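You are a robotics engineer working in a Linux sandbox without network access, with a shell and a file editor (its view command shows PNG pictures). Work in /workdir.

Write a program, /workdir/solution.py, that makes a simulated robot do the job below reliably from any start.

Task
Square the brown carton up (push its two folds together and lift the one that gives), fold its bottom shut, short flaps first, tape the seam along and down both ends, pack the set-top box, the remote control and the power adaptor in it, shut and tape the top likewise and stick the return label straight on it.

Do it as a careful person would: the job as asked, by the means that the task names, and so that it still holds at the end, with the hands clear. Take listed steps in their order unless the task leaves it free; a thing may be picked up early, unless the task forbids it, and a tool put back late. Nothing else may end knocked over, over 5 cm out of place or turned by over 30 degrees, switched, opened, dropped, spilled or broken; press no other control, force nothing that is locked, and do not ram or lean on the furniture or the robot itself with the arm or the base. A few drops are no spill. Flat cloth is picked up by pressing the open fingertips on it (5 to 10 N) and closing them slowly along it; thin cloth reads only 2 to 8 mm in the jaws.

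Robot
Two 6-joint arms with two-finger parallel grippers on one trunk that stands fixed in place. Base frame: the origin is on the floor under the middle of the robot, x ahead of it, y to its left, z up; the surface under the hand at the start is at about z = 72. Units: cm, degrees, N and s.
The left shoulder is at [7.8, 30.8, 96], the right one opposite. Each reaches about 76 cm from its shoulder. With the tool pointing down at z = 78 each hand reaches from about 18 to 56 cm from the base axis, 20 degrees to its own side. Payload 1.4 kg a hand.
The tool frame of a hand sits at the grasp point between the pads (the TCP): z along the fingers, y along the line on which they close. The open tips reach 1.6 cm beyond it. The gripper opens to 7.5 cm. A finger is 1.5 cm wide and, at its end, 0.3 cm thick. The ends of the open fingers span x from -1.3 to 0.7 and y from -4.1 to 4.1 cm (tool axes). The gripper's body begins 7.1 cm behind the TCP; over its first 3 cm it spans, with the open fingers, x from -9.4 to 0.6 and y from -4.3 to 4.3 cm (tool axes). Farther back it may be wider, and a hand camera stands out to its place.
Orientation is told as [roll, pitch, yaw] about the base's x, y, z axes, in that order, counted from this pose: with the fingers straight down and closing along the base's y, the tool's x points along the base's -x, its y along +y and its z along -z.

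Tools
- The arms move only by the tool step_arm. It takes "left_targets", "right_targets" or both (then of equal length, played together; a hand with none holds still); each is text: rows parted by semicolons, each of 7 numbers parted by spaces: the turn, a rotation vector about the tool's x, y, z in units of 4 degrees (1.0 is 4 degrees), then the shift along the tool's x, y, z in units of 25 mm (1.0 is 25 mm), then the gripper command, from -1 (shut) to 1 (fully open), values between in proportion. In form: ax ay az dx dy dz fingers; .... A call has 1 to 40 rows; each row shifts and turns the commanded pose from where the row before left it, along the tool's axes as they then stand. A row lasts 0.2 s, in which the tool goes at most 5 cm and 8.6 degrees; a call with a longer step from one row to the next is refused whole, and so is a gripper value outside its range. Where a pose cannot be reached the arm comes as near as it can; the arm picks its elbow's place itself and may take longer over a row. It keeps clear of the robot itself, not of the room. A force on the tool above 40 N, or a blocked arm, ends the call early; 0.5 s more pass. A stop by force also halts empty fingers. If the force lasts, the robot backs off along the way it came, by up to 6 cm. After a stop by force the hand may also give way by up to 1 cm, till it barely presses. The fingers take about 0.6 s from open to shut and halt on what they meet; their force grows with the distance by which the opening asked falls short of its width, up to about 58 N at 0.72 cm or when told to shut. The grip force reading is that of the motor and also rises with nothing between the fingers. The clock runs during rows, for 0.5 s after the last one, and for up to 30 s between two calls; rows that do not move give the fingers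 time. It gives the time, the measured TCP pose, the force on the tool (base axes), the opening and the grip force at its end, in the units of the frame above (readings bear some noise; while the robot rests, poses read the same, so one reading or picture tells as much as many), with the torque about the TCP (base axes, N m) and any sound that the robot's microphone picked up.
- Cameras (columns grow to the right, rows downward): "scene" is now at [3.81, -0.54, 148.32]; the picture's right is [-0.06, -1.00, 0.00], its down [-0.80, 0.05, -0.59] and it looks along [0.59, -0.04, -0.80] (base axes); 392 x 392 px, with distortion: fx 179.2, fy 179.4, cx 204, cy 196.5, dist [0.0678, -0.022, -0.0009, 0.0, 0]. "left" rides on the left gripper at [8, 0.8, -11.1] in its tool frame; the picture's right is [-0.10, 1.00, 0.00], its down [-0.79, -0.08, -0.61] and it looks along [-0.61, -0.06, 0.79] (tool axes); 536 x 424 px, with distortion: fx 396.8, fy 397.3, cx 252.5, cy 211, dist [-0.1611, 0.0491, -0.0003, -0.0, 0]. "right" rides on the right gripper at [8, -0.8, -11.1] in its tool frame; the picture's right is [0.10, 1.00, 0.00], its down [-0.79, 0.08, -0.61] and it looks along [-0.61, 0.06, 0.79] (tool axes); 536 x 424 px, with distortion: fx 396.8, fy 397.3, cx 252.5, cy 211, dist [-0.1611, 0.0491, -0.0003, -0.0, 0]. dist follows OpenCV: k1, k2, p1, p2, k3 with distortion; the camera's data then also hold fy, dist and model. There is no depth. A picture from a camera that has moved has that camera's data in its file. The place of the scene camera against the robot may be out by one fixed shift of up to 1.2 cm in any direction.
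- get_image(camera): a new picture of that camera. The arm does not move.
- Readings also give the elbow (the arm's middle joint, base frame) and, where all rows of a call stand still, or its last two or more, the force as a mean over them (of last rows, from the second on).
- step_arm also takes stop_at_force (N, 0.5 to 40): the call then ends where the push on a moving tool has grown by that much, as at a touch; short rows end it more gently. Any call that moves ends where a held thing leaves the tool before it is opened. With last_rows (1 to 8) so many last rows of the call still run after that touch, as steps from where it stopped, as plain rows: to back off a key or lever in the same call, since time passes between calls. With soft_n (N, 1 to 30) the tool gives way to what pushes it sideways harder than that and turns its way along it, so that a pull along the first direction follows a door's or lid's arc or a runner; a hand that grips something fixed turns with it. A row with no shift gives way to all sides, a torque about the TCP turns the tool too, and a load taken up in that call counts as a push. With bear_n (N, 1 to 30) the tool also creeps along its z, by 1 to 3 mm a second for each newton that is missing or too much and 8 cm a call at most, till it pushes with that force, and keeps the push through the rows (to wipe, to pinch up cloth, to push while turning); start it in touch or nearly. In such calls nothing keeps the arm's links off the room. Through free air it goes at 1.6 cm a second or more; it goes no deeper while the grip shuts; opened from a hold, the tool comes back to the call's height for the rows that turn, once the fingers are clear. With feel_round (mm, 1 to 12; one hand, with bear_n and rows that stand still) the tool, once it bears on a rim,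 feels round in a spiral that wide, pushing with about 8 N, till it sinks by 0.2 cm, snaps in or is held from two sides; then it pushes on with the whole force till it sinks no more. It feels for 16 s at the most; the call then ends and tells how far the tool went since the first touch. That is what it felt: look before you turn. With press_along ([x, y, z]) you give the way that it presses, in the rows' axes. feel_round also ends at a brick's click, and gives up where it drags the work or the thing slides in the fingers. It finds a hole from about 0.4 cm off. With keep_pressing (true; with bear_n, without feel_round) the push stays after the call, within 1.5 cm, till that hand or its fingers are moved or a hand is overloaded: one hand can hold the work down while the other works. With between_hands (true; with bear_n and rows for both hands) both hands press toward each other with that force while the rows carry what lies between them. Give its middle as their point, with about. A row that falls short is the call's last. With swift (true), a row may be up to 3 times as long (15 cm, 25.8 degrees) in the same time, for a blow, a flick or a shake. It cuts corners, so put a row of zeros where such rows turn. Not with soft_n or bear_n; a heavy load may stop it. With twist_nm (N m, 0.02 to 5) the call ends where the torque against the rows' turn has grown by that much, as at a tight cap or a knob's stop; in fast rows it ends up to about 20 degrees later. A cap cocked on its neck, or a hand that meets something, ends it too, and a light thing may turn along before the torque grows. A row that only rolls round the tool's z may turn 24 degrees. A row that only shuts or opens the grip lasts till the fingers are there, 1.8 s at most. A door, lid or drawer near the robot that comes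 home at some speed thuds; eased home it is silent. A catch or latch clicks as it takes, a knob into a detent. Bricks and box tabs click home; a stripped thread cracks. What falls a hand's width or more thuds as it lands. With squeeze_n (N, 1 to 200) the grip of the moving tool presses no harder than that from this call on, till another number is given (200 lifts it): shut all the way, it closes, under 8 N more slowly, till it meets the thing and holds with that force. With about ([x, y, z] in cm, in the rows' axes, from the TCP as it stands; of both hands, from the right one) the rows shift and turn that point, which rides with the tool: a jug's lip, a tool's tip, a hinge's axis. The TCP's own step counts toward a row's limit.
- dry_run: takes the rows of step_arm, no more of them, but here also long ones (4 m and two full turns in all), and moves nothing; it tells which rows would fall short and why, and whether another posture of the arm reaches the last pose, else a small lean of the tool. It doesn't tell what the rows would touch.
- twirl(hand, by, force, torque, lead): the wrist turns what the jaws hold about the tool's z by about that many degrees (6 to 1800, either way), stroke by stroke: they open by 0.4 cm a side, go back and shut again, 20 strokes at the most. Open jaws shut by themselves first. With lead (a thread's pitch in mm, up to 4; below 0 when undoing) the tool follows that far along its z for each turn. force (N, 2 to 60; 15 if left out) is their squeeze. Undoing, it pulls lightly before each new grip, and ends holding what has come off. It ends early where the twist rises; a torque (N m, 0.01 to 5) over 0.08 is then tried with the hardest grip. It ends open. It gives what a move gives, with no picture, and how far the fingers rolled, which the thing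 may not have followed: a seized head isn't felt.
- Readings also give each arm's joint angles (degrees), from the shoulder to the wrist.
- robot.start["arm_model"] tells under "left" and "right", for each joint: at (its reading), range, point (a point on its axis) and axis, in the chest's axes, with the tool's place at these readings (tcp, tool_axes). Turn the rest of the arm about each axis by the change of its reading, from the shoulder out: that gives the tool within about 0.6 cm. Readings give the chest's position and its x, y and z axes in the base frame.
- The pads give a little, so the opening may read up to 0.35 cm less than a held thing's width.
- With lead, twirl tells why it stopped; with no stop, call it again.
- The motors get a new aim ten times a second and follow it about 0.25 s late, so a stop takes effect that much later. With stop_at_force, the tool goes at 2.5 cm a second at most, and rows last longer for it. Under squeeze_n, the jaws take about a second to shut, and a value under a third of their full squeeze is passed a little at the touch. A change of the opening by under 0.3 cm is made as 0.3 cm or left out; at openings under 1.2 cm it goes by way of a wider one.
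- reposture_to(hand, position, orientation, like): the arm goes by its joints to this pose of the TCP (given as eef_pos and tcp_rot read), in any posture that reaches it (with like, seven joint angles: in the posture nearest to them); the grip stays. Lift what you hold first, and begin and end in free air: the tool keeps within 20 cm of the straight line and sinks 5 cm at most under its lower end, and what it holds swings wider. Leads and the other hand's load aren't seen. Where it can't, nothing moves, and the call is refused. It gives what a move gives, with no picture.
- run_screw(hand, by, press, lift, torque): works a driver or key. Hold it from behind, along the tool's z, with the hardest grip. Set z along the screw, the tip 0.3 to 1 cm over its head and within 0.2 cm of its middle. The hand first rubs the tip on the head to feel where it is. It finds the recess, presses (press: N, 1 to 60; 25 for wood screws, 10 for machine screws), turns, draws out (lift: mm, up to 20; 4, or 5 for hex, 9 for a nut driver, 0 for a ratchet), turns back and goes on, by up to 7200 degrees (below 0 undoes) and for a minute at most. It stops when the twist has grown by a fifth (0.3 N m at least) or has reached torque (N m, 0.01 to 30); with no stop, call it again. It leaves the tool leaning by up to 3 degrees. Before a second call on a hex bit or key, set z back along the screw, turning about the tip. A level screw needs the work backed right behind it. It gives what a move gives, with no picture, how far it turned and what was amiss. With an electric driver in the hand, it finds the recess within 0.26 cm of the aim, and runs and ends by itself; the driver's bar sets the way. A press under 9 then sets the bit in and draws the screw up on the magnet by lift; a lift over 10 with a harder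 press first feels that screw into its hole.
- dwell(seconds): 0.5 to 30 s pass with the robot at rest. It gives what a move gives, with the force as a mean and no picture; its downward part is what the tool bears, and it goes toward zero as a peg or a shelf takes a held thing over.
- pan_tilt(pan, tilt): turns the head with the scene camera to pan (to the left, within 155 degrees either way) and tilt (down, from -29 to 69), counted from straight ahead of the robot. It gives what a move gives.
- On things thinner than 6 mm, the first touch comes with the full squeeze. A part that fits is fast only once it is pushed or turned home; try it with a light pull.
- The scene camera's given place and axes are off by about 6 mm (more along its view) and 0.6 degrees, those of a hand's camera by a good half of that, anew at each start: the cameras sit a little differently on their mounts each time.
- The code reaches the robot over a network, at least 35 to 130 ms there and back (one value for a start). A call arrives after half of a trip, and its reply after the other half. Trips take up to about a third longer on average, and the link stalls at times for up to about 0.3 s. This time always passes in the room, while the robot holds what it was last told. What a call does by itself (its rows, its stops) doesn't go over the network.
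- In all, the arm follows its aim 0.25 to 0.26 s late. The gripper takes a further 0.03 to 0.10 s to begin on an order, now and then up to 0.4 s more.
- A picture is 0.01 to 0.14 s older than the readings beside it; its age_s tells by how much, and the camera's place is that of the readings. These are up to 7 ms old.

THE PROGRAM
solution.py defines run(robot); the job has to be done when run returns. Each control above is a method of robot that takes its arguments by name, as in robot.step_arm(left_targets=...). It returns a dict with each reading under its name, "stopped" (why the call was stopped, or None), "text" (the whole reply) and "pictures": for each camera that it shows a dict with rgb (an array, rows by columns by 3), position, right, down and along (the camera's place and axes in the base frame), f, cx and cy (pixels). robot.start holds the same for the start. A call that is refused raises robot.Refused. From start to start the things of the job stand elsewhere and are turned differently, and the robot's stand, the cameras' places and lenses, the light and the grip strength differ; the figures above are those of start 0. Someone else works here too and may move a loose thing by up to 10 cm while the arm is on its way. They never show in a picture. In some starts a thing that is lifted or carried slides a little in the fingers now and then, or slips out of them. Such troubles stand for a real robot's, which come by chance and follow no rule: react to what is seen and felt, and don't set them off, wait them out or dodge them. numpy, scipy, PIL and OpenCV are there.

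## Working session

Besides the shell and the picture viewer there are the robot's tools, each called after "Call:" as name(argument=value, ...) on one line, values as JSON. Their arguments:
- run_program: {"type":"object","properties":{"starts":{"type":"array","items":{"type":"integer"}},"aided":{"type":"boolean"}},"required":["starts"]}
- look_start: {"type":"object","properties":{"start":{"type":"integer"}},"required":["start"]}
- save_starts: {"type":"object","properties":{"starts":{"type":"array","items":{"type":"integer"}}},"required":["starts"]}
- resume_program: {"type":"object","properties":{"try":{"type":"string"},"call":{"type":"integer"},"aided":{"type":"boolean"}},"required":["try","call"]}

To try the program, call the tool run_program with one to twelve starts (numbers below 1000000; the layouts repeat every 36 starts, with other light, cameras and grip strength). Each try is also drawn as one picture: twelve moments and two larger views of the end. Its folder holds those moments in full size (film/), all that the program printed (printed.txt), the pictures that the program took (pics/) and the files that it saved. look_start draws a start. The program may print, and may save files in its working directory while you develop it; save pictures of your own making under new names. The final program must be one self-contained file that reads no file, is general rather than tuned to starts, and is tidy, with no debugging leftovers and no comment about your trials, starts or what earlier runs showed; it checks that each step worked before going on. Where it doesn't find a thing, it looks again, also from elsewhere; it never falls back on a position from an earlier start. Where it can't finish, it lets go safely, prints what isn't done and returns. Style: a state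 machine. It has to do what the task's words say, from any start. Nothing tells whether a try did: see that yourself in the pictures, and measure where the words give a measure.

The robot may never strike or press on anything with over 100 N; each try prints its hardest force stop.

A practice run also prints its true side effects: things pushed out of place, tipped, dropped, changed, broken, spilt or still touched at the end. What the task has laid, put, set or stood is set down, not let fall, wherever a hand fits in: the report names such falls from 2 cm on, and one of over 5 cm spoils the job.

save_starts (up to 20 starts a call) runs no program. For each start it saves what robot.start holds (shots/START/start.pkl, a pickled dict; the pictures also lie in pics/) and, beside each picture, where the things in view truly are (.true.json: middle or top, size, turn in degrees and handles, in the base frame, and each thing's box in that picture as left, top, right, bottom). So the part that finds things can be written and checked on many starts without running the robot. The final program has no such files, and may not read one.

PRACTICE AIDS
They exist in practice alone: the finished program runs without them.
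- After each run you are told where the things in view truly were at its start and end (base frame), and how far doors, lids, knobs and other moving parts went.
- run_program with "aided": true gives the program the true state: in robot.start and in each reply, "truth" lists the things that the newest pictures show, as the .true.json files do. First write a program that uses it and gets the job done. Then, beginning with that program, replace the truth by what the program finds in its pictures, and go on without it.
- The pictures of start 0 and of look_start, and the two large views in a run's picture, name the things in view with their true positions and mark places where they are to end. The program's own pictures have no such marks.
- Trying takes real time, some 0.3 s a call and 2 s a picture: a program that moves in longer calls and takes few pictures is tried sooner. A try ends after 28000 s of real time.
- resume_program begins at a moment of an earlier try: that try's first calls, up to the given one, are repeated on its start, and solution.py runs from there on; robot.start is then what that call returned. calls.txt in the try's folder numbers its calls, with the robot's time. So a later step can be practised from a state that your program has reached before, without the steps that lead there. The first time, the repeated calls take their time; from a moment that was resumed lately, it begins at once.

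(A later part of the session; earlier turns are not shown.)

```bash
cd /workdir && cat src/job.py
```

```text
# ---------------------------------------------------------------- the job

class Job(Handler):
    """Each state does one step, checks it and returns the next state."""

    WORK_YAWS, TAPE_YAWS, LABEL_YAWS = (95, 85, 105), (136, 130, 142, 124), (130, 115, 145, 100)
    FOLD_HEIGHTS = (0.96, 0.9, 0.78, 1.02, 0.85, 0.68)
    MOST_VISITS = {"make_room": 16, "square": 12, "tumble": 12, "pack": 20}

    def __init__(self, robot):
        super().__init__(robot)
        self.visits, self.mishaps = collections.Counter(), 0

    def survey(self):
        self.rest()
        self.arms.reply = self.arms.robot.pan_tilt(pan=-18, tilt=58)
        views = self.views()
        self.table = Table(views[0])
        for thing in self.things():
            self.locate(thing, views)
        flat = self.eyes.calibrate(self.carton, self.obstacles() + [Block.between((0, -200, 0), (200, 200, TABLE + 8))])
        if flat is None:
            raise Trouble("the cameras do not agree")
        self.carton, views = flat, self.views()
        self.table = Table(views[0])
        for thing in self.things()[1:]:
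            self.locate(thing, views)
        self.taping = [Grasp("right", *next(self.gun.holds()))]
        self.parking = vec(self.table.front + 22, self.table.right, 0)
        return self.stow_gun

    def shift_gun(self, wanted, ideal):
        self.rest()
        self.look_round()
        plan = self.plan_relay(self.gun, wanted, ideal)
        while plan is None and self.clear_area(self.gun):
            plan = self.plan_relay(self.gun, wanted, ideal)
        if plan is None:
            raise Trouble("the tape gun is out of reach")
        self.pick(self.gun, plan[0])
        self.gun_home = self.gun_home or self.gun.but()
        self.put("right", plan[1])

    def stow_gun(self):
        """Lays the gun far back at the table's right end, out of the way of the flat carton."""
        self.shift_gun([Grasp("right", *hold) for hold in self.gun.holds()], vec(80, self.table.right - 10, 0))
        return self.make_room

    def fetch_gun(self):
        """Lays the gun ready, turned so that it can be taken for taping."""
        self.shift_gun(self.taping, self.parking)
        self.rest()
        return self.fold_short

    def make_room(self):
        """Drags the flat carton to where both hands get at its folds."""
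        self.rest()
        self.look_round()
        flat = self.carton
        ideal = flat.but(at=vec(max(43, self.table.front + 12), min(-20, self.table.left - 46), 0), yaw=-90)
        if self.bring_out(ideal):
            return self.make_room

        def cost(place):
            return 0.5 * abs(place.at[0] - 43) + 0.3 * abs(place.at[1] + 21) + 0.3 * abs(place.yaw + 90)

        def spares(place):
            yield 2.5 + min(self.space(flat, flat.towards(place, k / 6)) for k in range(1, 6))
            yield self.plan_squaring(place)[1]

        goal, spare = best_of(self.places(flat, np.arange(37, 56, 3), np.arange(-42, -12, 2), (-90, -82, -98), cost, 1), spares, 1.9)
        enough = np.clip(spare - 1, 0.2, 0.6) - 0.3 * min(self.mishaps, 3)
        if self.plan_squaring(flat)[1] > enough and (goal is None or cost(flat) < cost(goal) + 4):
            return self.square
        if spare < 0.9 and self.clear_area(ideal):
            return self.make_room
        if goal is None:
            raise Trouble("there is no room to square the carton up")
        goal = flat.towards(goal, min(1, 50 / abs(goal.yaw - flat.yaw + 1e-6)))
        pairs = [{"left": vec(-x, -y, 0), "right": vec(x, y, 0)} for x, y in ((15, 0), (14, -8), (14, 8), (11, 0), (9, -8), (9, 8), (0, -9), (0, 9))]
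        pairs, way = pairs[self.mishaps:] + pairs[:self.mishaps], flat.way_from(goal)
        self.drag(flat, goal, best_of(pairs, lambda points: [self.plan_drag(flat, goal, points)[1]], 1.0)[0], push=6)
        self.look_round()
        if flat.way_from(goal) > 0.7 * way:
            raise Trouble("the carton has not followed the fingers")
        return self.make_room

    def square(self):
        """Pushes the folds together, lifts the one that gives and bends the walls past square, as they spring back.

        The carton opens only under a push right at its creases, so each try takes the fold at another height."""
        arms, flat = self.arms, self.carton
        self.look_round()
        pitch, spare = self.plan_squaring(flat)
        if spare < -0.8:
            return self.make_room
        raised = dict.fromkeys(SIDE, 0.0)

        def stop(angle, push=0.0, down=0.0, off=0.0, up=0.0):
            return {hand: squaring_aim(hand, flat, pitch[hand], angle, push, down).but((raised[hand] + up) * Z - SIDE[hand] * off * heading(flat.yaw))
                    for hand in SIDE}

        def squeeze(*rows):
            self.through([stop(*row) for row in rows], speed=1, hold=1)
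            if arms.lag("left") + arms.lag("right") < -3:
                raise Trouble("a finger has slipped off its fold")
            return norm(arms.now("left").tip - arms.now("right").tip)

        self.come_to(flat, stop(2, off=1.3, up=5))
        along = heading(flat.yaw)
        self.go(stop(2, off=1.3, up=1.3), speed=2)
        arms.settle(*SIDE)
        self.go({hand: aim.but((TABLE - 0.1 - aim.tip[2]) * Z, push=-2.5 * Z) for hand, aim in stop(2, off=1.3).items()}, speed=0.7, hold=1)
        raised = {hand: arms.now(hand).tip[2] - TABLE - 0.2 for hand in SIDE}
        if max(map(abs, raised.values())) > 0.9:
            raise Trouble("a finger has come down on something")
        height = arms.now("right").tip[2] + self.FOLD_HEIGHTS[self.visits["square"] % len(self.FOLD_HEIGHTS)]
        flat.at = flat.at - 1.3 * along
        self.go({"right": [stop(2, off=off, up=-0.3)["right"] for off in (2.6, -0.2)]}, speed=0.7)
        for _ in range(6):
            self.go({"right": [stop(2, off=off)["right"] for off in (0.6, 0.6, -0.2)]}, speed=0.5)
            error = arms.now("right").tip[2] - height
            if abs(error) < 0.08:
                break
            raised["right"] -= 0.8 * error
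        squeeze((2, 3), (2, 8))
        span = squeeze((2, 12))
        if squeeze((3, 17), (9, 17), (20, 14), (36, 12)) > span - 0.9:
            squeeze((20, 10), (2, 8), (2, 2))
            raise Trouble("the fold does not give")
        squeeze((50, 8), (70, 6), (82, 5, 3), (92, 3, 8))
        self.go({"left": [stop(2, off=off, up=up)["left"] for off, up in ((0, 0), (2, 1.5), (13.5, 6))]}, speed=2)
        self.go({"right": [stop(*row)["right"] for row in ((100, 2, 8), (110, 1, 7), (122, 0, 6), (135, 0, 6), (146, 0, 6))]}, speed=1)
        arms.dwell(15)
        self.go({"right": [stop(angle, off=off, up=off)["right"] for angle, off in ((138, 0), (124, 0.2), (110, 0.7), (97, 1.4), (85, 2.2))]}, speed=1.5)
        squared = Carton(flat.at - 7.5 * along, flat.yaw + 180).but(known=True)
        self.carton = squared.but()
        self.rest()
        self.look_round([squared, flat])
        if isinstance(self.carton, FlatCarton):
            raise Trouble("the carton has fallen flat again")
        return self.tumble

    def tumble(self):
        """Looks how the carton lies, and tips it a quarter turn away from the robot unless the right end is up."""
        carton, before = self.carton, self.carton.but()
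        top = carton.top_in(self.look_round())
        if carton.taped:
            tumbles = ("taped", "plain", "open").index(top) + 1
            self.look_round([carton.but(tumbles=tumbles, skew=0.0, flaps=np.full(4, 90.0 * (tumbles == 1)))])
        else:
            self.look_round([before.but(tumbles=int(top == "open"))])
        carton.balks *= carton.tumbles == before.tumbles
        if carton.tumbles == (3 if carton.taped else 1):
            return self.pack if carton.taped else self.fetch_gun

        def tumble_room(place):
            return self.plan_clamp(place, place.tumbled())[1]

        def short_room(place):
            return self.plan_folding(place, SHORT_FLAPS)[1]

        next_room = (short_room, tumble_room, self.packing_room)[carton.tumbles]
        goal, _ = self.plan_station(carton.tumbled(), self.WORK_YAWS, next_room)
        if goal is None or self.plan_clamp(carton, goal)[1] < 0.2:
            self.make_ready(self.WORK_YAWS, tumble_room)
            goal, _ = self.plan_station(carton.tumbled(), self.WORK_YAWS, next_room)
        if goal is None:
            raise Trouble("there is no room to turn the carton")
        self.lead(goal)
        carton.balks = (carton.balks + 1) % 3
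        return self.tumble

    def fold_short(self):
        self.look_round()
        self.make_ready(self.WORK_YAWS, lambda place: self.plan_folding(place, SHORT_FLAPS)[1])
        bent_before = self.carton.flaps[:2].any()
        return self.fold_long if self.shut_short() or bent_before else self.fold_short

    def fold_long(self):
        """A long flap that will not start down is barred by a short one, which then has to be bent farther."""
        carton = self.carton
        self.look_round()
        self.make_ready(self.TAPE_YAWS, lambda place: min(self.plan_taping(place)[2], self.plan_folding(place, LONG_FLAPS)[1]))
        went, before = self.shut_long(), carton.but()
        down = carton.roofed_in(self.look_round())
        if down.all() and carton.way_from(before) < 4:
            return self.tape
        print("a long flap does not go down")
        carton.flaps = carton.flaps * (1, 1, *down)
        return self.fold_long if went else self.fold_short

    def tape(self):
        """Runs the gun up one end wall, along the seam and down the other, while the left hand holds the flaps down."""
        arms, carton = self.arms, self.carton
        self.look_round()
        self.make_ready(self.TAPE_YAWS, lambda place: self.plan_taping(place)[2])
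        self.take(self.gun, self.taping, self.parking)
        straddle, steady, spare = self.plan_taping(carton)
        if spare < -1:
            raise Trouble("there is no room for taping")
        arms.travel({"right": roller_aim(carton, -17, 3, -10)}, self.obstacles())
        self.come_to(carton, {"left": straddle_aim(carton, straddle, 7.5)}, leeway=5)
        self.go({"left": straddle_aim(carton, straddle, 6), "right": roller_aim(carton, *TAPE_START[0])}, speed=1.5)
        arms.settle(*SIDE)
        self.go({"left": [straddle_aim(carton, straddle, up, push) for up, push in ((3.7, 2), (2.2, 7), (0.7, 12), (0.5, 16))]}, speed=1)
        roller = Roller(arms, carton)
        try:
            roller.start()
            left = arms.aim["left"]
            self.go({"left": [left.slack(), left.slack(3 * Z + 2 * carton.along, 0)]}, speed=1)
            arms.travel({"left": steady_aim(carton, steady, 5)}, self.obstacles(carton) + [carton.body()])
            roller.roll(TAPE_DOWN[0])
            self.go({"left": steady_aim(carton, steady, 2)}, speed=1.5)
            arms.settle("left")
            self.bear_down("left", steady_aim(carton, steady, 0, 16))
            roller.finish()
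        except Trouble:
            roller.tear_off()
            raise
        arms.move({"left": [steady_aim(carton, steady, 0), steady_aim(carton, steady, 5)]}, speed=1)
        arms.move({"right": [roller.aim(row) for row in TAPE_OFF[2:]]}, speed=1.5)
        return self.check_tape

    def check_tape(self):
        """Lays the gun down and looks at the seam."""
        carton = self.carton
        if "right" in self.held:
            self.put("right", self.gun)
        self.rest()
        view = self.look_round([carton.but(flaps=np.full(4, 90.0)), carton.but()])
        if carton.flaps.min() < 90 or carton.taped_share(view) < 1:
            print("the tape does not run all along the seam")
            return self.tape
        return self.tumble if carton.tumbles == 1 else self.peel

    def packing_room(self, place):
        return min(self.packing_grasps(self.items[0], place)[1] + 0.3, self.plan_folding(place, SHORT_FLAPS)[1])

    def pack(self):
        """Lowers the next item into the carton."""
        arms, carton = self.arms, self.carton
        item = next((item for item in self.items if item.floor == TABLE), None)
        self.rest()
        if item is None:
            return self.fold_short
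        self.look_round()
        self.locate(item, self.views())
        if item.on_edge:
            self.topple(item)
            return self.pack
        self.make_ready(self.WORK_YAWS, self.packing_room)
        hand = self.take(item, self.packing_grasps(item, carton)[0], vec(38, 2, 0))
        grasp = self.held[hand][1]
        place, lean, _ = self.plan_packing(item, grasp, carton)
        self.come_to(carton, {hand: packing_way(grasp, place, carton, lean)[0]})
        self.check_hold(hand)
        place, lean, _ = self.plan_packing(item, grasp, carton)
        way = packing_way(grasp, place, carton, lean)
        for aim in way[:-1]:
            self.go({hand: aim}, speed=1.5)
            arms.settle(hand, tries=1)
        self.go({hand: way[-1].but(-0.3 * Z)}, speed=0.6)
        self.release(hand, place, item.width + 0.9)
        self.go({hand: packing_way(grasp, place, carton, lean, item.width + 0.9)[-2::-1]}, speed=1.5)
        return self.pack

    def peel(self):
        """Pinches the label's free end and draws it off the feeder."""
        arms, feeder = self.arms, self.feeder
        self.rest()
        self.look_round()
        self.make_ready(self.LABEL_YAWS, lambda place: min(self.plan_labelling(place)[-1], self.home_room(place)))
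        self.come_to(feeder, {"left": self.eyes.lookouts("left", feeder.point(0 * X), self.obstacles(), 1, (20, 38), (28, 80))[0]})
        R, *self.laying, spare = self.plan_labelling(self.carton)
        if spare < -0.8:
            raise Trouble("the label is out of reach")
        arms.grip("left", 2.5)
        arms.travel({"left": peeling_aim(feeder, R, 5, 2.5)}, self.obstacles())
        self.check_unmoved(feeder)
        self.go({"left": peeling_aim(feeder, R, 2.5, 2.5)}, speed=1)
        arms.settle("left")
        for back in (0, 0.6):
            self.go({"left": peeling_aim(feeder, R, back, 2.5)}, speed=0.5)
            arms.settle("left")
            arms.grip("left", 0)
            if arms.opening("left") < 0.2:
                break
            arms.grip("left", 2.5)
        else:
            raise Trouble("the fingers catch the feeder's lip")
        self.go({"left": peeling_aim(feeder, R, 9.5)}, speed=0.7)
        feeder.shows = False
        arms.load["left"] = Load(placed(Block(4.5 * unit(R[:, 2] * (1, 0, 1)), (8, 6, 3)).balls(3), TIP, R.T))
        return self.stick

    def stick(self):
        """Lays the label on the carton, sets it straight, tacks its far end down and lets go of the near one."""
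        arms, (laying, across, pressing) = self.arms, self.laying
        hover = label_place(self.carton, across)
        self.come_to(self.carton, {"left": laying_aim(hover, laying, 8), "right": dab_aim(hover, pressing, 5, up=9)})
        place = label_place(self.carton, across)
        self.label, aim, arms.load["left"] = place.but(raised=1.5), place, Load()
        for _ in range(3):
            self.go({"left": laying_aim(aim, laying, 6)}, speed=1)
            arms.settle("left")
            self.go({"left": [laying_aim(aim, laying, up) for up in (4, 3, 2, 1)]}, speed=0.5)
            if not self.spot(self.label, self.views("right"), within=6):
                self.go({"left": laying_aim(aim, laying, 8)}, speed=1)
                return self.peel
            if abs(self.label.yaw - place.yaw) < 2.5 and abs((self.label.at - place.at) @ self.carton.away) < 0.6:
                break
            self.go({"left": [laying_aim(aim, laying, up) for up in (2, 4, 6)]}, speed=0.7)
            twist = place.yaw - self.label.yaw
            aim = aim.but(at=place.at + turn(Z, twist) @ (aim.at - self.label.at), yaw=aim.yaw + twist)
        self.go({"right": dab_aim(self.label, pressing, 4, up=2)}, speed=1.5)
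        arms.settle("right")
        self.go({"right": dabs(self.label, pressing, (4, 2.4, 0.6), (0,))[:-2]}, speed=1)
        self.go({"left": laying_aim(aim, laying, 1, 1.0)}, hold=3)
        self.go({"left": laying_aim(aim, laying, 1.3, 1.0, 3)}, speed=0.4)
        self.go({"left": laying_aim(aim, laying, 5, 1.0, 5), "right": dab_aim(self.label, pressing, 0.6, up=2)}, speed=1)
        self.label.raised = 0.0
        return self.press

    def press(self):
        """Presses the label on all over."""
        pressing = self.laying[2]
        self.rest("left")
        self.come_to(self.label, {"right": dab_aim(self.label, pressing, 4, up=8)})
        self.go({"right": dab_aim(self.label, pressing, 0, up=2)}, speed=1.5)
        self.go({"right": dabs(self.label, pressing, (0, -1.4, -2.8, -4.2, 1.4, 2.8, 4.2), (0, 2, -2))}, speed=1.2)
        self.go({"right": dab_aim(self.label, pressing, 4, up=8)}, speed=2)
        self.look_closely(self.label, "right")
        if abs(wrap(self.label.yaw - self.carton.yaw, 180)) > 6:
            print("the label sits askew")
        self.label.pressed = True
        self.rest()
        return self.return_gun

    def return_gun(self):
        self.look_round()
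        self.make_ready(self.LABEL_YAWS, self.home_room)
        home = self.gun_home
        wanted = [grasp for grasp in (Grasp("right", *hold) for hold in self.gun.holds()) if self.grasp_room(grasp, self.gun, home) > 0.2]
        self.put(self.take(self.gun, wanted, self.parking), home)
        self.gun_home = None
        self.rest()
        return None

    def undone(self):
        """The parts of the job that are still to do."""
        carton, squared = self.carton, isinstance(self.carton, Carton)
        parts = {"square the carton up": squared, "shut and tape its bottom": squared and carton.taped,
                 **{f"pack the {item.name}": item.floor > TABLE for item in self.items},
                 "shut and tape its top": squared and carton.tumbles == 3 and carton.flaps.min() == 90,
                 "stick the label on": self.label is not None and self.label.pressed, "put the tape gun back": self.gun_home is None}
        return [part for part, done in parts.items() if not done]

    def step(self, state):
        """Runs a state. After trouble the hands let go, and the same state comes again."""
        try:
            following, self.mishaps = state(), 0
            return following
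        except Trouble as trouble:
            print(f"{state.__name__}: {trouble}")
            self.mishaps += not isinstance(trouble, Moved)
        try:
            self.let_go()
        except Trouble as trouble:
            print(f"letting go: {trouble}")
        return state

    def run(self, state):
        while state is not None and self.visits[state.__name__] < self.MOST_VISITS.get(state.__name__, 9):
            self.visits[state.__name__] += 1
            state = self.step(state)
        print("Not done: " + ", ".join(self.undone()) if self.undone() else "The carton is packed, taped and labelled.")


def run(robot):
    job = Job(robot)
    job.run(job.survey)
```

```bash
cd /workdir && cat src/moves.py
```

```text
# ---------------------------------------------------------------- handling things

class Roller:
    """Leads the roller of the gun in the right hand round the carton, and learns on the way where the faces lie."""

    def __init__(self, arms, carton):
        self.arms, self.carton, self.shift = arms, carton, np.zeros(3)

    def aim(self, row):
        return roller_aim(self.carton, *row).but(self.shift)

    def height(self):
        return self.arms.now("right").point[2] - self.shift[2] - self.carton.height

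    def roll(self, *rows):
        """Tape is laid only along a straight line, so the roller is steered after each short step; tells what was heard."""
        arms, carton = self.arms, self.carton
        arms.heard = ""
        for row in rows:
            start, goal = arms.aim["right"].but(-self.shift), roller_aim(carton, *row)
            count = math.ceil(max(norm(goal.point - start.point) / 2.1, norm(rotvec(start.R.T @ goal.R)) / 7.5, 0.1))
            for k in range(1, count + 1):
                arrived = arms.move({"right": start.towards(goal, k / count).but(self.shift)}, speed=0.7)
                point = arms.now("right").point
                if not arrived or norm(self.shift) > 5 or abs((arms.aim["right"].point - point) @ carton.along) > 3.8:
                    raise Trouble("the gun has met something")
                self.shift = self.shift - np.clip((point - carton.at) @ carton.away, -0.6, 0.6) * carton.away
        if abs(arms.opening("right") - Gun.width) > 0.8:
            raise Trouble("the tape gun has slipped")
        return arms.heard

    def bear(self, *rows):
        """Ends with the roller pressed on a face, which from then on counts as lying where it was met."""
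        heard = self.roll(*rows, rows[-1])
        self.shift = self.shift - np.clip(self.arms.lag("right"), -2.2, 2.2) * unit(self.arms.aim["right"].push)
        return heard

    def start(self):
        """Sticks the tape's end to the far wall, climbs till the roller is over the edge, and goes on to the middle of the seam."""
        heard = self.bear(*TAPE_START[1:]) + self.roll(*TAPE_UP)
        for _ in range(3):
            if (self.aim(TAPE_UP[-1]).point - self.arms.now("right").point) @ self.carton.along < 1.8:
                break
            self.shift = self.shift + 0.8 * Z
            heard += self.roll(TAPE_UP[-1])
        if "rip" not in heard + self.bear(*TAPE_OVER):
            raise Trouble("the tape has not stuck to the end wall")
        self.roll(*TAPE_ON)

    def finish(self):
        """Lays the tape on, over the edge and down the near wall, and cuts it by rocking the gun onto its blade."""
        self.bear(*TAPE_DOWN[1:])
        for _ in range(2):
            if self.height() > 5.3:
                self.shift = self.shift + 2.5 * self.carton.along
                self.bear(*TAPE_DOWN[4:])
        up = TAPE_DOWN[-1][1]
        for _ in range(6):
            rest = self.height() - TAIL
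            if rest < 0.3:
                break
            up -= min(0.7 * rest + 0.1, 1.2)
            self.roll((12.4, up, 49, -4.5, 1))
        if not any("snap" in self.roll((12.4, up, lean, -4, 1)) for lean in (42, 36, 29, 21)):
            print("the blade was not heard to cut")
        self.arms.move({"right": [self.aim(row) for row in TAPE_OFF[:2]]}, speed=0.7)

    def tear_off(self):
        """Draws the gun aside till the tape parts."""
        carton, now = self.carton, self.arms.now("right")
        clear = now.slack(np.sign((now.point - carton.at) @ carton.along) * 2 * carton.along + 2 * Z, 0)
        self.arms.move({"right": [clear, clear.but(4 * Z - 12 * carton.away)]}, speed=1.5)


class Handler(Planner):
    """The moves that the steps are made of."""

    def go(self, ways, **options):
        if not self.arms.move(ways, **options):
            raise Trouble("an arm was stopped")

    def through(self, stops, **options):
        """Moves through a list of stops, each with an aim for the same hands."""
        self.go({hand: [stop[hand] for stop in stops] for hand in stops[0]}, **options)

    def bear_down(self, hand, aim):
        """Builds a fingertip's push up by steps, and steers against what would make it slide off."""
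        aim, shift = firmest(hand, aim), np.zeros(3)
        for share in (0.2, 0.45, 0.7, 1, 1):
            self.go({hand: aim.but(shift, push=share * aim.push)}, speed=1)
            error = self.arms.now(hand).tip - aim.tip
            if error[2] < -2.5:
                raise Trouble("a finger has slid off the carton")
            shift = shift - 1.2 * level(error)

    def holding(self, hand):
        return hand in self.held and abs(self.arms.opening(hand) - self.held[hand][1].width) < 0.8

    def pick(self, thing, grasp):
        arms, hand, gap = self.arms, grasp.hand, grasp.gap
        self.rest(OTHER[hand])
        self.come_to(thing, {hand: grasp.hover(thing, gap)})
        self.go({hand: grasp.aim(thing, gap).but(3.5 * Z)}, speed=2)
        self.look_closely(thing, hand)
        self.go({hand: grasp.aim(thing, gap).but(2.9 * Z)})
        if gap - grasp.width < 2:
            arms.settle(hand, tolerance=0.15)
        self.go({hand: grasp.aim(thing, gap)}, speed=1)
        if arms.now(hand).tip[2] - arms.aim[hand].tip[2] > 1.2 + 0.3 * self.mishaps:
            raise Trouble(f"a finger has come down on the {thing.name}")
        arms.settle(hand, tries=1)
        arms.grip(hand, 0)
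        self.held[hand] = (thing, grasp)
        if not self.holding(hand):
            raise Trouble(f"the {thing.name} was missed")
        arms.load[hand] = grasp.load(thing)
        self.go({hand: grasp.hover(thing, 0)}, speed=1.5)
        self.check_hold(hand)

    def check_hold(self, hand):
        if not self.holding(hand):
            raise Trouble(f"the {self.held[hand][0].name} has slipped out")

    def release(self, hand, place, gap):
        """Opens the hand on a thing that has come to stand at a place."""
        thing, _ = self.held.pop(hand)
        vars(thing).update(vars(place))
        self.arms.load[hand] = Load()
        self.arms.grip(hand, gap)

    def put(self, hand, place):
        arms, grasp = self.arms, self.held[hand][1]
        arms.travel({hand: grasp.hover(place, 0)}, self.obstacles())
        self.check_hold(hand)
        self.go({hand: grasp.aim(place, 0).but(2 * Z)}, speed=2)
        arms.settle(hand)
        self.go({hand: grasp.aim(place, 0).but(-0.3 * Z)}, speed=0.6)
        self.release(hand, place, grasp.gap)
        self.go({hand: grasp.hover(place, None)}, speed=2)

    def direct_grasp(self, thing, wanted):
        grasp, spare = best_of(wanted, lambda grasp: [self.grasp_room(grasp, thing, thing)], 1.0)
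        return grasp if spare > 0.15 else None

    def move_over(self, thing, grasp, place):
        self.pick(thing, grasp)
        self.put(grasp.hand, place)
        self.rest()
        self.locate(thing, self.views())

    def relay(self, thing, wanted, ideal):
        """Sets a thing where one of the wanted grasps can take it; else moves an item from beside it, or pushes it nearer."""
        plan, hands = self.plan_relay(thing, wanted, ideal), {grasp.hand for grasp in wanted}
        usual = [Grasp(hand, *hold) for hold in thing.holds() for hand in hands]
        if plan is None and self.direct_grasp(thing, usual) is None:
            plan = self.plan_relay(thing, usual, ideal)
        if plan is not None:
            self.move_over(thing, *plan)
            return
        loose = isinstance(thing, Item)
        if loose and not self.alone(thing).pinches(thing) and self.draw_near(thing, 0.3):
            return
        ground = Item(thing.at + 5 * unit(level(ideal - thing.at))).but(size=vec(20, 20, 3))
        others = sorted((item for item in self.items if item.floor == TABLE and item is not thing), key=lambda item: norm(item.at - thing.at))
        if not any(clearance(item.balls(), ground.blocks()) < 2 and self.move_clear(item, ground) for item in others):
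            if not (loose and self.draw_near(thing, -0.3)):
                raise Trouble(f"the {thing.name} is out of reach")

    def take(self, thing, wanted, ideal):
        """Takes a thing with one of the wanted grasps, after moving it to where that can be done; tells the hand."""
        for _ in range(6):
            grasp = self.direct_grasp(thing, wanted)
            if grasp is not None:
                self.pick(thing, grasp)
                return grasp.hand
            self.relay(thing, wanted, ideal)
        raise Trouble(f"the {thing.name} cannot be taken")

    def drag(self, thing, goal, points, first=0.0, push=0.0):
        """Slides a thing over the table with the fingertips, and makes up for the way by which they trail."""
        arms = self.arms
        frames, spare = self.plan_drag(thing, goal, points, first)
        if spare < -0.3:
            raise Trouble(f"the {thing.name} is out of reach")

        def stop(share, up=0.0, push=0.0):
            return {hand: dragging_aim(thing.towards(goal, share), points[hand], frames[hand], up, push) for hand in points}

        self.come_to(thing, stop(first, 5))
        self.through([stop(first, 1), stop(first, 0, push)], speed=1, hold=1)
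        self.through([stop(share, 0, push) for share in np.linspace(0.2, 1, 5)], speed=1, hold=2)
        for _ in range(2):
            self.go({hand: arms.aim[hand].but(np.clip(level(aim.tip - arms.now(hand).tip), -1.5, 1.5)) for hand, aim in stop(1).items()}, speed=0.7, hold=1)
        self.through([stop(1), stop(1 + first / 3, 5)], speed=1.5)
        vars(thing).update(at=goal.at, yaw=goal.yaw)
        self.rest()

    def draw_near(self, item, least):
        """Pushes an item towards the nearest place where a hand can pinch it; tells whether there was the room to."""
        plan, spare = self.plan_nudge(item)
        if spare <= least:
            return False
        self.rest(OTHER[plan[1]])
        self.drag(item, *nudge(item, *plan))
        self.locate(item, self.views())
        return True

    def topple(self, item):
        """Tips over an item that stands on edge, by a push near its top."""
        def spares(push):
            yield min(self.space(item, push[0]), self.table.inside(push[0].at) - 4)
            yield self.plan_drag(item, *push)[1]

        pushes = [(item.but(at=item.at + 4 * side * item.R[:, 1]), {hand: vec(0, -side * (item.width / 2 + 0.8), -1)}, -0.7)
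                  for hand in SIDE for side in (1, -1)]
        self.drag(item, *best_of(pushes, spares, 1.0)[0])
        vars(item).update(vars(item.rolled()))

    def lead(self, goal):
        """Holds the carton between the fingertips by two walls and leads it to a goal."""
        arms, carton = self.arms, self.carton
        (way, frames), spare = self.plan_clamp(carton, goal)
        if spare < -0.8:
            raise Trouble("the carton is out of reach")

        def stop(stage, off=0.0, push=0.0, up=0.0):
            return {hand: clamp_aim(hand, frames[hand], stage, off, push).but(up * Z) for hand in SIDE}

        def check_span():
            if abs(norm(arms.now("left").tip - arms.now("right").tip) - way[0].span) > 1.8:
                self.go({hand: arms.now(hand).slack(3 * SIDE[hand] * heading(way[0].yaw), 0) for hand in SIDE}, speed=1.5)
                raise Trouble("the carton is not between the fingers")

        self.come_to(carton, stop(way[0], 3.2, up=2))
        push = 7 if carton.taped or goal.tumbles > carton.tumbles else 4
        self.go(stop(way[0], 2), speed=2)
        arms.settle(*SIDE)
        self.through([stop(way[0]), stop(way[0], push=push)], speed=0.7, hold=2)
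        for part in (way[1:4], way[4:]):
            check_span()
            self.through([stop(stage, push=push) for stage in part], speed=1.5, spin=4, hold=2 * (part[-1] is way[-1]))
        self.through([stop(way[-1]), stop(way[-1], 2.5), stop(way[-1], 3.2, up=2)], speed=1.5)
        vars(carton).update(at=goal.at, yaw=goal.yaw)
        self.rest()

    def move_clear(self, item, *places):
        """Sets an item clear of the carton's work place and of some other places; tells whether that could be done."""
        self.reserved = [block for place in (self.work_place(), *places) for block in place.surroundings()]
        plans = (self.plan_relay(item, [Grasp(hand, *hold) for hold in item.holds(12) for hand in hands], item.at) for hands in (["right"], SIDE))
        plan = next(filter(None, plans), None)
        self.reserved = []
        if plan is not None:
            self.move_over(item, *plan)
        return plan is not None

    def clear_area(self, place):
        """Moves an item that is in the way of a place for a thing; tells whether there was one that could be moved."""
        return any(item.floor == TABLE and clearance(item.balls(), place.surroundings()) < 0 and self.move_clear(item, place) for item in self.items)

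    def bring_out(self, place):
        """Moves an item that the upright carton would shut in, if need be onto another place for the carton."""
        return any(self.move_clear(item, place) or self.move_clear(item) or self.draw_near(item, 0)
                   for item in filter(self.shut_in, self.items))

    def make_ready(self, yaws, spare):
        """Slides the carton to a place where the next step has room, unless it stands at one."""
        for enough in (0.4, 0.2, 0.1, 0.0):
            now = spare(self.carton)
            if now >= enough:
                return
            goal, then = self.plan_station(self.carton, yaws, spare)
            if then < 0 and self.plan_stages(self.carton, self.carton, False)[1] < 0.2 and self.carton.yaw > 122:
                goal, then = self.plan_station(self.carton, (126, 132), lambda place: self.plan_stages(place, place, False)[1])
            if then >= 0.45 or not self.clear_area(self.carton.but(at=STATION - 3 * Y, yaw=yaws[0])):
                if then < now + 0.2:
                    return
                self.lead(goal)
                self.look_round()

    def reach_flaps(self, flaps):
        """Brings the fingertips outside two flaps; tells a function that gives a hand's aim on its flap."""
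        carton = self.carton
        frames, spare = self.plan_folding(carton, flaps)
        if spare < -1:
            raise Trouble("the flaps are out of reach")

        def aim(hand, angle, off=0.0, push=0.0, lower=0.0):
            return flap_aim(carton, flaps[hand], frames[hand], angle, off, push, max(lower, 0.3 * self.mishaps))

        self.come_to(carton, {hand: aim(hand, 0, 2.5).but(3 * Z) for hand in SIDE}, leeway=3.8)
        self.go({hand: aim(hand, 0, 1.8) for hand in SIDE}, speed=2)
        self.arms.settle(*SIDE)
        return aim

    def bend(self, flaps, way, aim, helping=lambda aims: aims):
        """Leads hands along their flaps' arcs with the push that keeps them there; tells the last angle that they got to."""
        arms, extra, reached = self.arms, dict.fromkeys(flaps, 0.0), 0
        self.go(helping({hand: aim(hand, 0) for hand in flaps}), speed=1)
        for angle, push in way:
            arrived = arms.move(helping({hand: aim(hand, angle, push=push + extra[hand]) for hand in flaps}), speed=1)
            if not arrived or any(arms.lag(hand) > 1.8 and extra[hand] > 4 for hand in flaps):
                break
            if angle < 60 and any(arms.lag(hand) < -3.5 and not self.carton.flaps[k] for hand, k in flaps.items()):
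                self.go({hand: [arms.aim[hand].slack(), arms.aim[hand].slack(5 * Z)] for hand in SIDE}, speed=1.5)
                raise Trouble("a finger has slid over the edge of its flap")
            reached = angle
            extra = {hand: float(np.clip(extra[hand] + 2.5 * arms.lag(hand), 0, 5)) if k < 2 else
                     float(np.clip(extra[hand] + 1.5 * arms.lag(hand), -2, 6)) for hand, k in flaps.items()}
        return reached

    def leave_flaps(self, flaps, aim, reached):
        """Takes the fingertips back along the arcs and off the flaps, which spring back part of the way."""
        carton = self.carton
        carton.flaps, carton.skew = carton.flaps.copy(), 0.0
        for hand, k in flaps.items():
            carton.flaps[k] = np.clip(0.68 * (reached[hand] - 13), carton.flaps[k], 88)
        ways = {hand: [aim(hand, back, 0.5 * (angle < 75)) for back in np.linspace(angle, min(75, angle), 5)[1:]] for hand, angle in reached.items()}
        self.go({hand: way + [way[-1].but(4 * Z), aim(hand, 0, 2.5).but(3 * Z)] for hand, way in ways.items()}, speed=1.5)
        self.rest()

    def shut_short(self):
        """Bends the short flaps in together, so that their pushes balance, till the creases have set; tells whether both went."""
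        aim = self.reach_flaps(SHORT_FLAPS)
        reached = self.bend(SHORT_FLAPS, SHORT_FOLD, aim)
        if reached == SHORT_FOLD[-1][0]:
            self.arms.dwell(20)
        went = reached == SHORT_FOLD[-1][0] and max(map(self.arms.lag, SIDE)) < 1.5
        self.leave_flaps(SHORT_FLAPS, aim, dict.fromkeys(SIDE, reached))
        return went

    def shut_long(self):
        """Shuts the long flaps in turn, one that is bent already first; tells whether both went.

        The other hand takes up the push: low on its flap while that stands, and by pressing it down once it is shut."""
        carton, aim, reached = self.carton, self.reach_flaps(LONG_FLAPS), dict.fromkeys(SIDE, 0)

        def helping(aims):
            (hand, working), = aims.items()
            helper, counter = OTHER[hand], -level(working.push)
            if reached[helper]:
                return {**aims, helper: firmest(helper, aim(helper, 90).but(push=0.5 * counter - 15 * Z))}
            return {**aims, helper: aim(helper, 1.4 * norm(counter), lower=2.2).but(push=counter - 0.2 * norm(counter) * Z)}

        for hand, k in sorted(LONG_FLAPS.items(), key=lambda entry: -carton.flaps[entry[1]]):
            if carton.flaps[k]:
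                self.go({hand: [aim(hand, 25), aim(hand, 50), aim(hand, 70, push=4), aim(hand, 90, push=9)]}, speed=1)
                reached[hand] = 90
                continue
            self.go(helping({hand: aim(hand, 0, 1)}), speed=1.5)
            reached[hand] = self.bend({hand: k}, LONG_FOLD, aim, helping)
            if reached[hand] < 90:
                break
            carton.flaps = np.where(np.arange(4) == k, 52, carton.flaps)
        else:
            self.arms.dwell(20)
        self.leave_flaps(LONG_FLAPS, aim, reached)
        return min(reached.values()) == 90

    def back_off(self, hand):
        """Draws a hand back or up, whichever gives it more room; tells whether it is clear then."""
        arms = self.arms
        aim = arms.aim[hand] = arms.now(hand).but(gap=arms.gap[hand])
        ways = [aim.but(7 * unit(Z - share * aim.R[:, 2])) for share in (1, 0, 5)] + [aim.but(up * Z) for up in (3, 0)]
        way, spare = best_of(ways, lambda way: [room(hand, way, self.obstacles())], 1.0)
        return arms.move({hand: way}, speed=1.5) and spare > 0

    def give_up_hold(self, hand):
        """Opens a hand that has lost its thing or gripped it wrongly.

        The thing is to be looked for, unless it is an item that was over the open carton or is felt to lie on its other side."""
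        carton, thing, tip, opening = self.carton, self.held[hand][0], self.arms.now(hand).tip, self.arms.opening(hand)
        place = thing.but(at=level(tip), known=False)
        if isinstance(thing, Item) and isinstance(carton, Carton) and carton.tumbles == 3 and carton.covers(tip):
            place = place.but(known=True, floor=TABLE + 0.7)
        elif isinstance(thing, Item) and abs(opening - thing.size[2] + 0.1) < 0.5:
            place = thing.rolled()
        self.release(hand, place, float(np.clip(opening + 2, 5, WIDEST)))

    def let_go(self):
        """Backs both hands off, sets down what they hold and brings them to rest."""
        caught = list(SIDE)
        for hand in [hand for hand in self.held if not self.holding(hand)]:
            self.give_up_hold(hand)
        for _ in range(3):
            caught = [hand for hand in caught if not self.back_off(hand)]
        for hand in list(self.held):
            self.put(hand, self.held[hand][0])
        self.rest()
```

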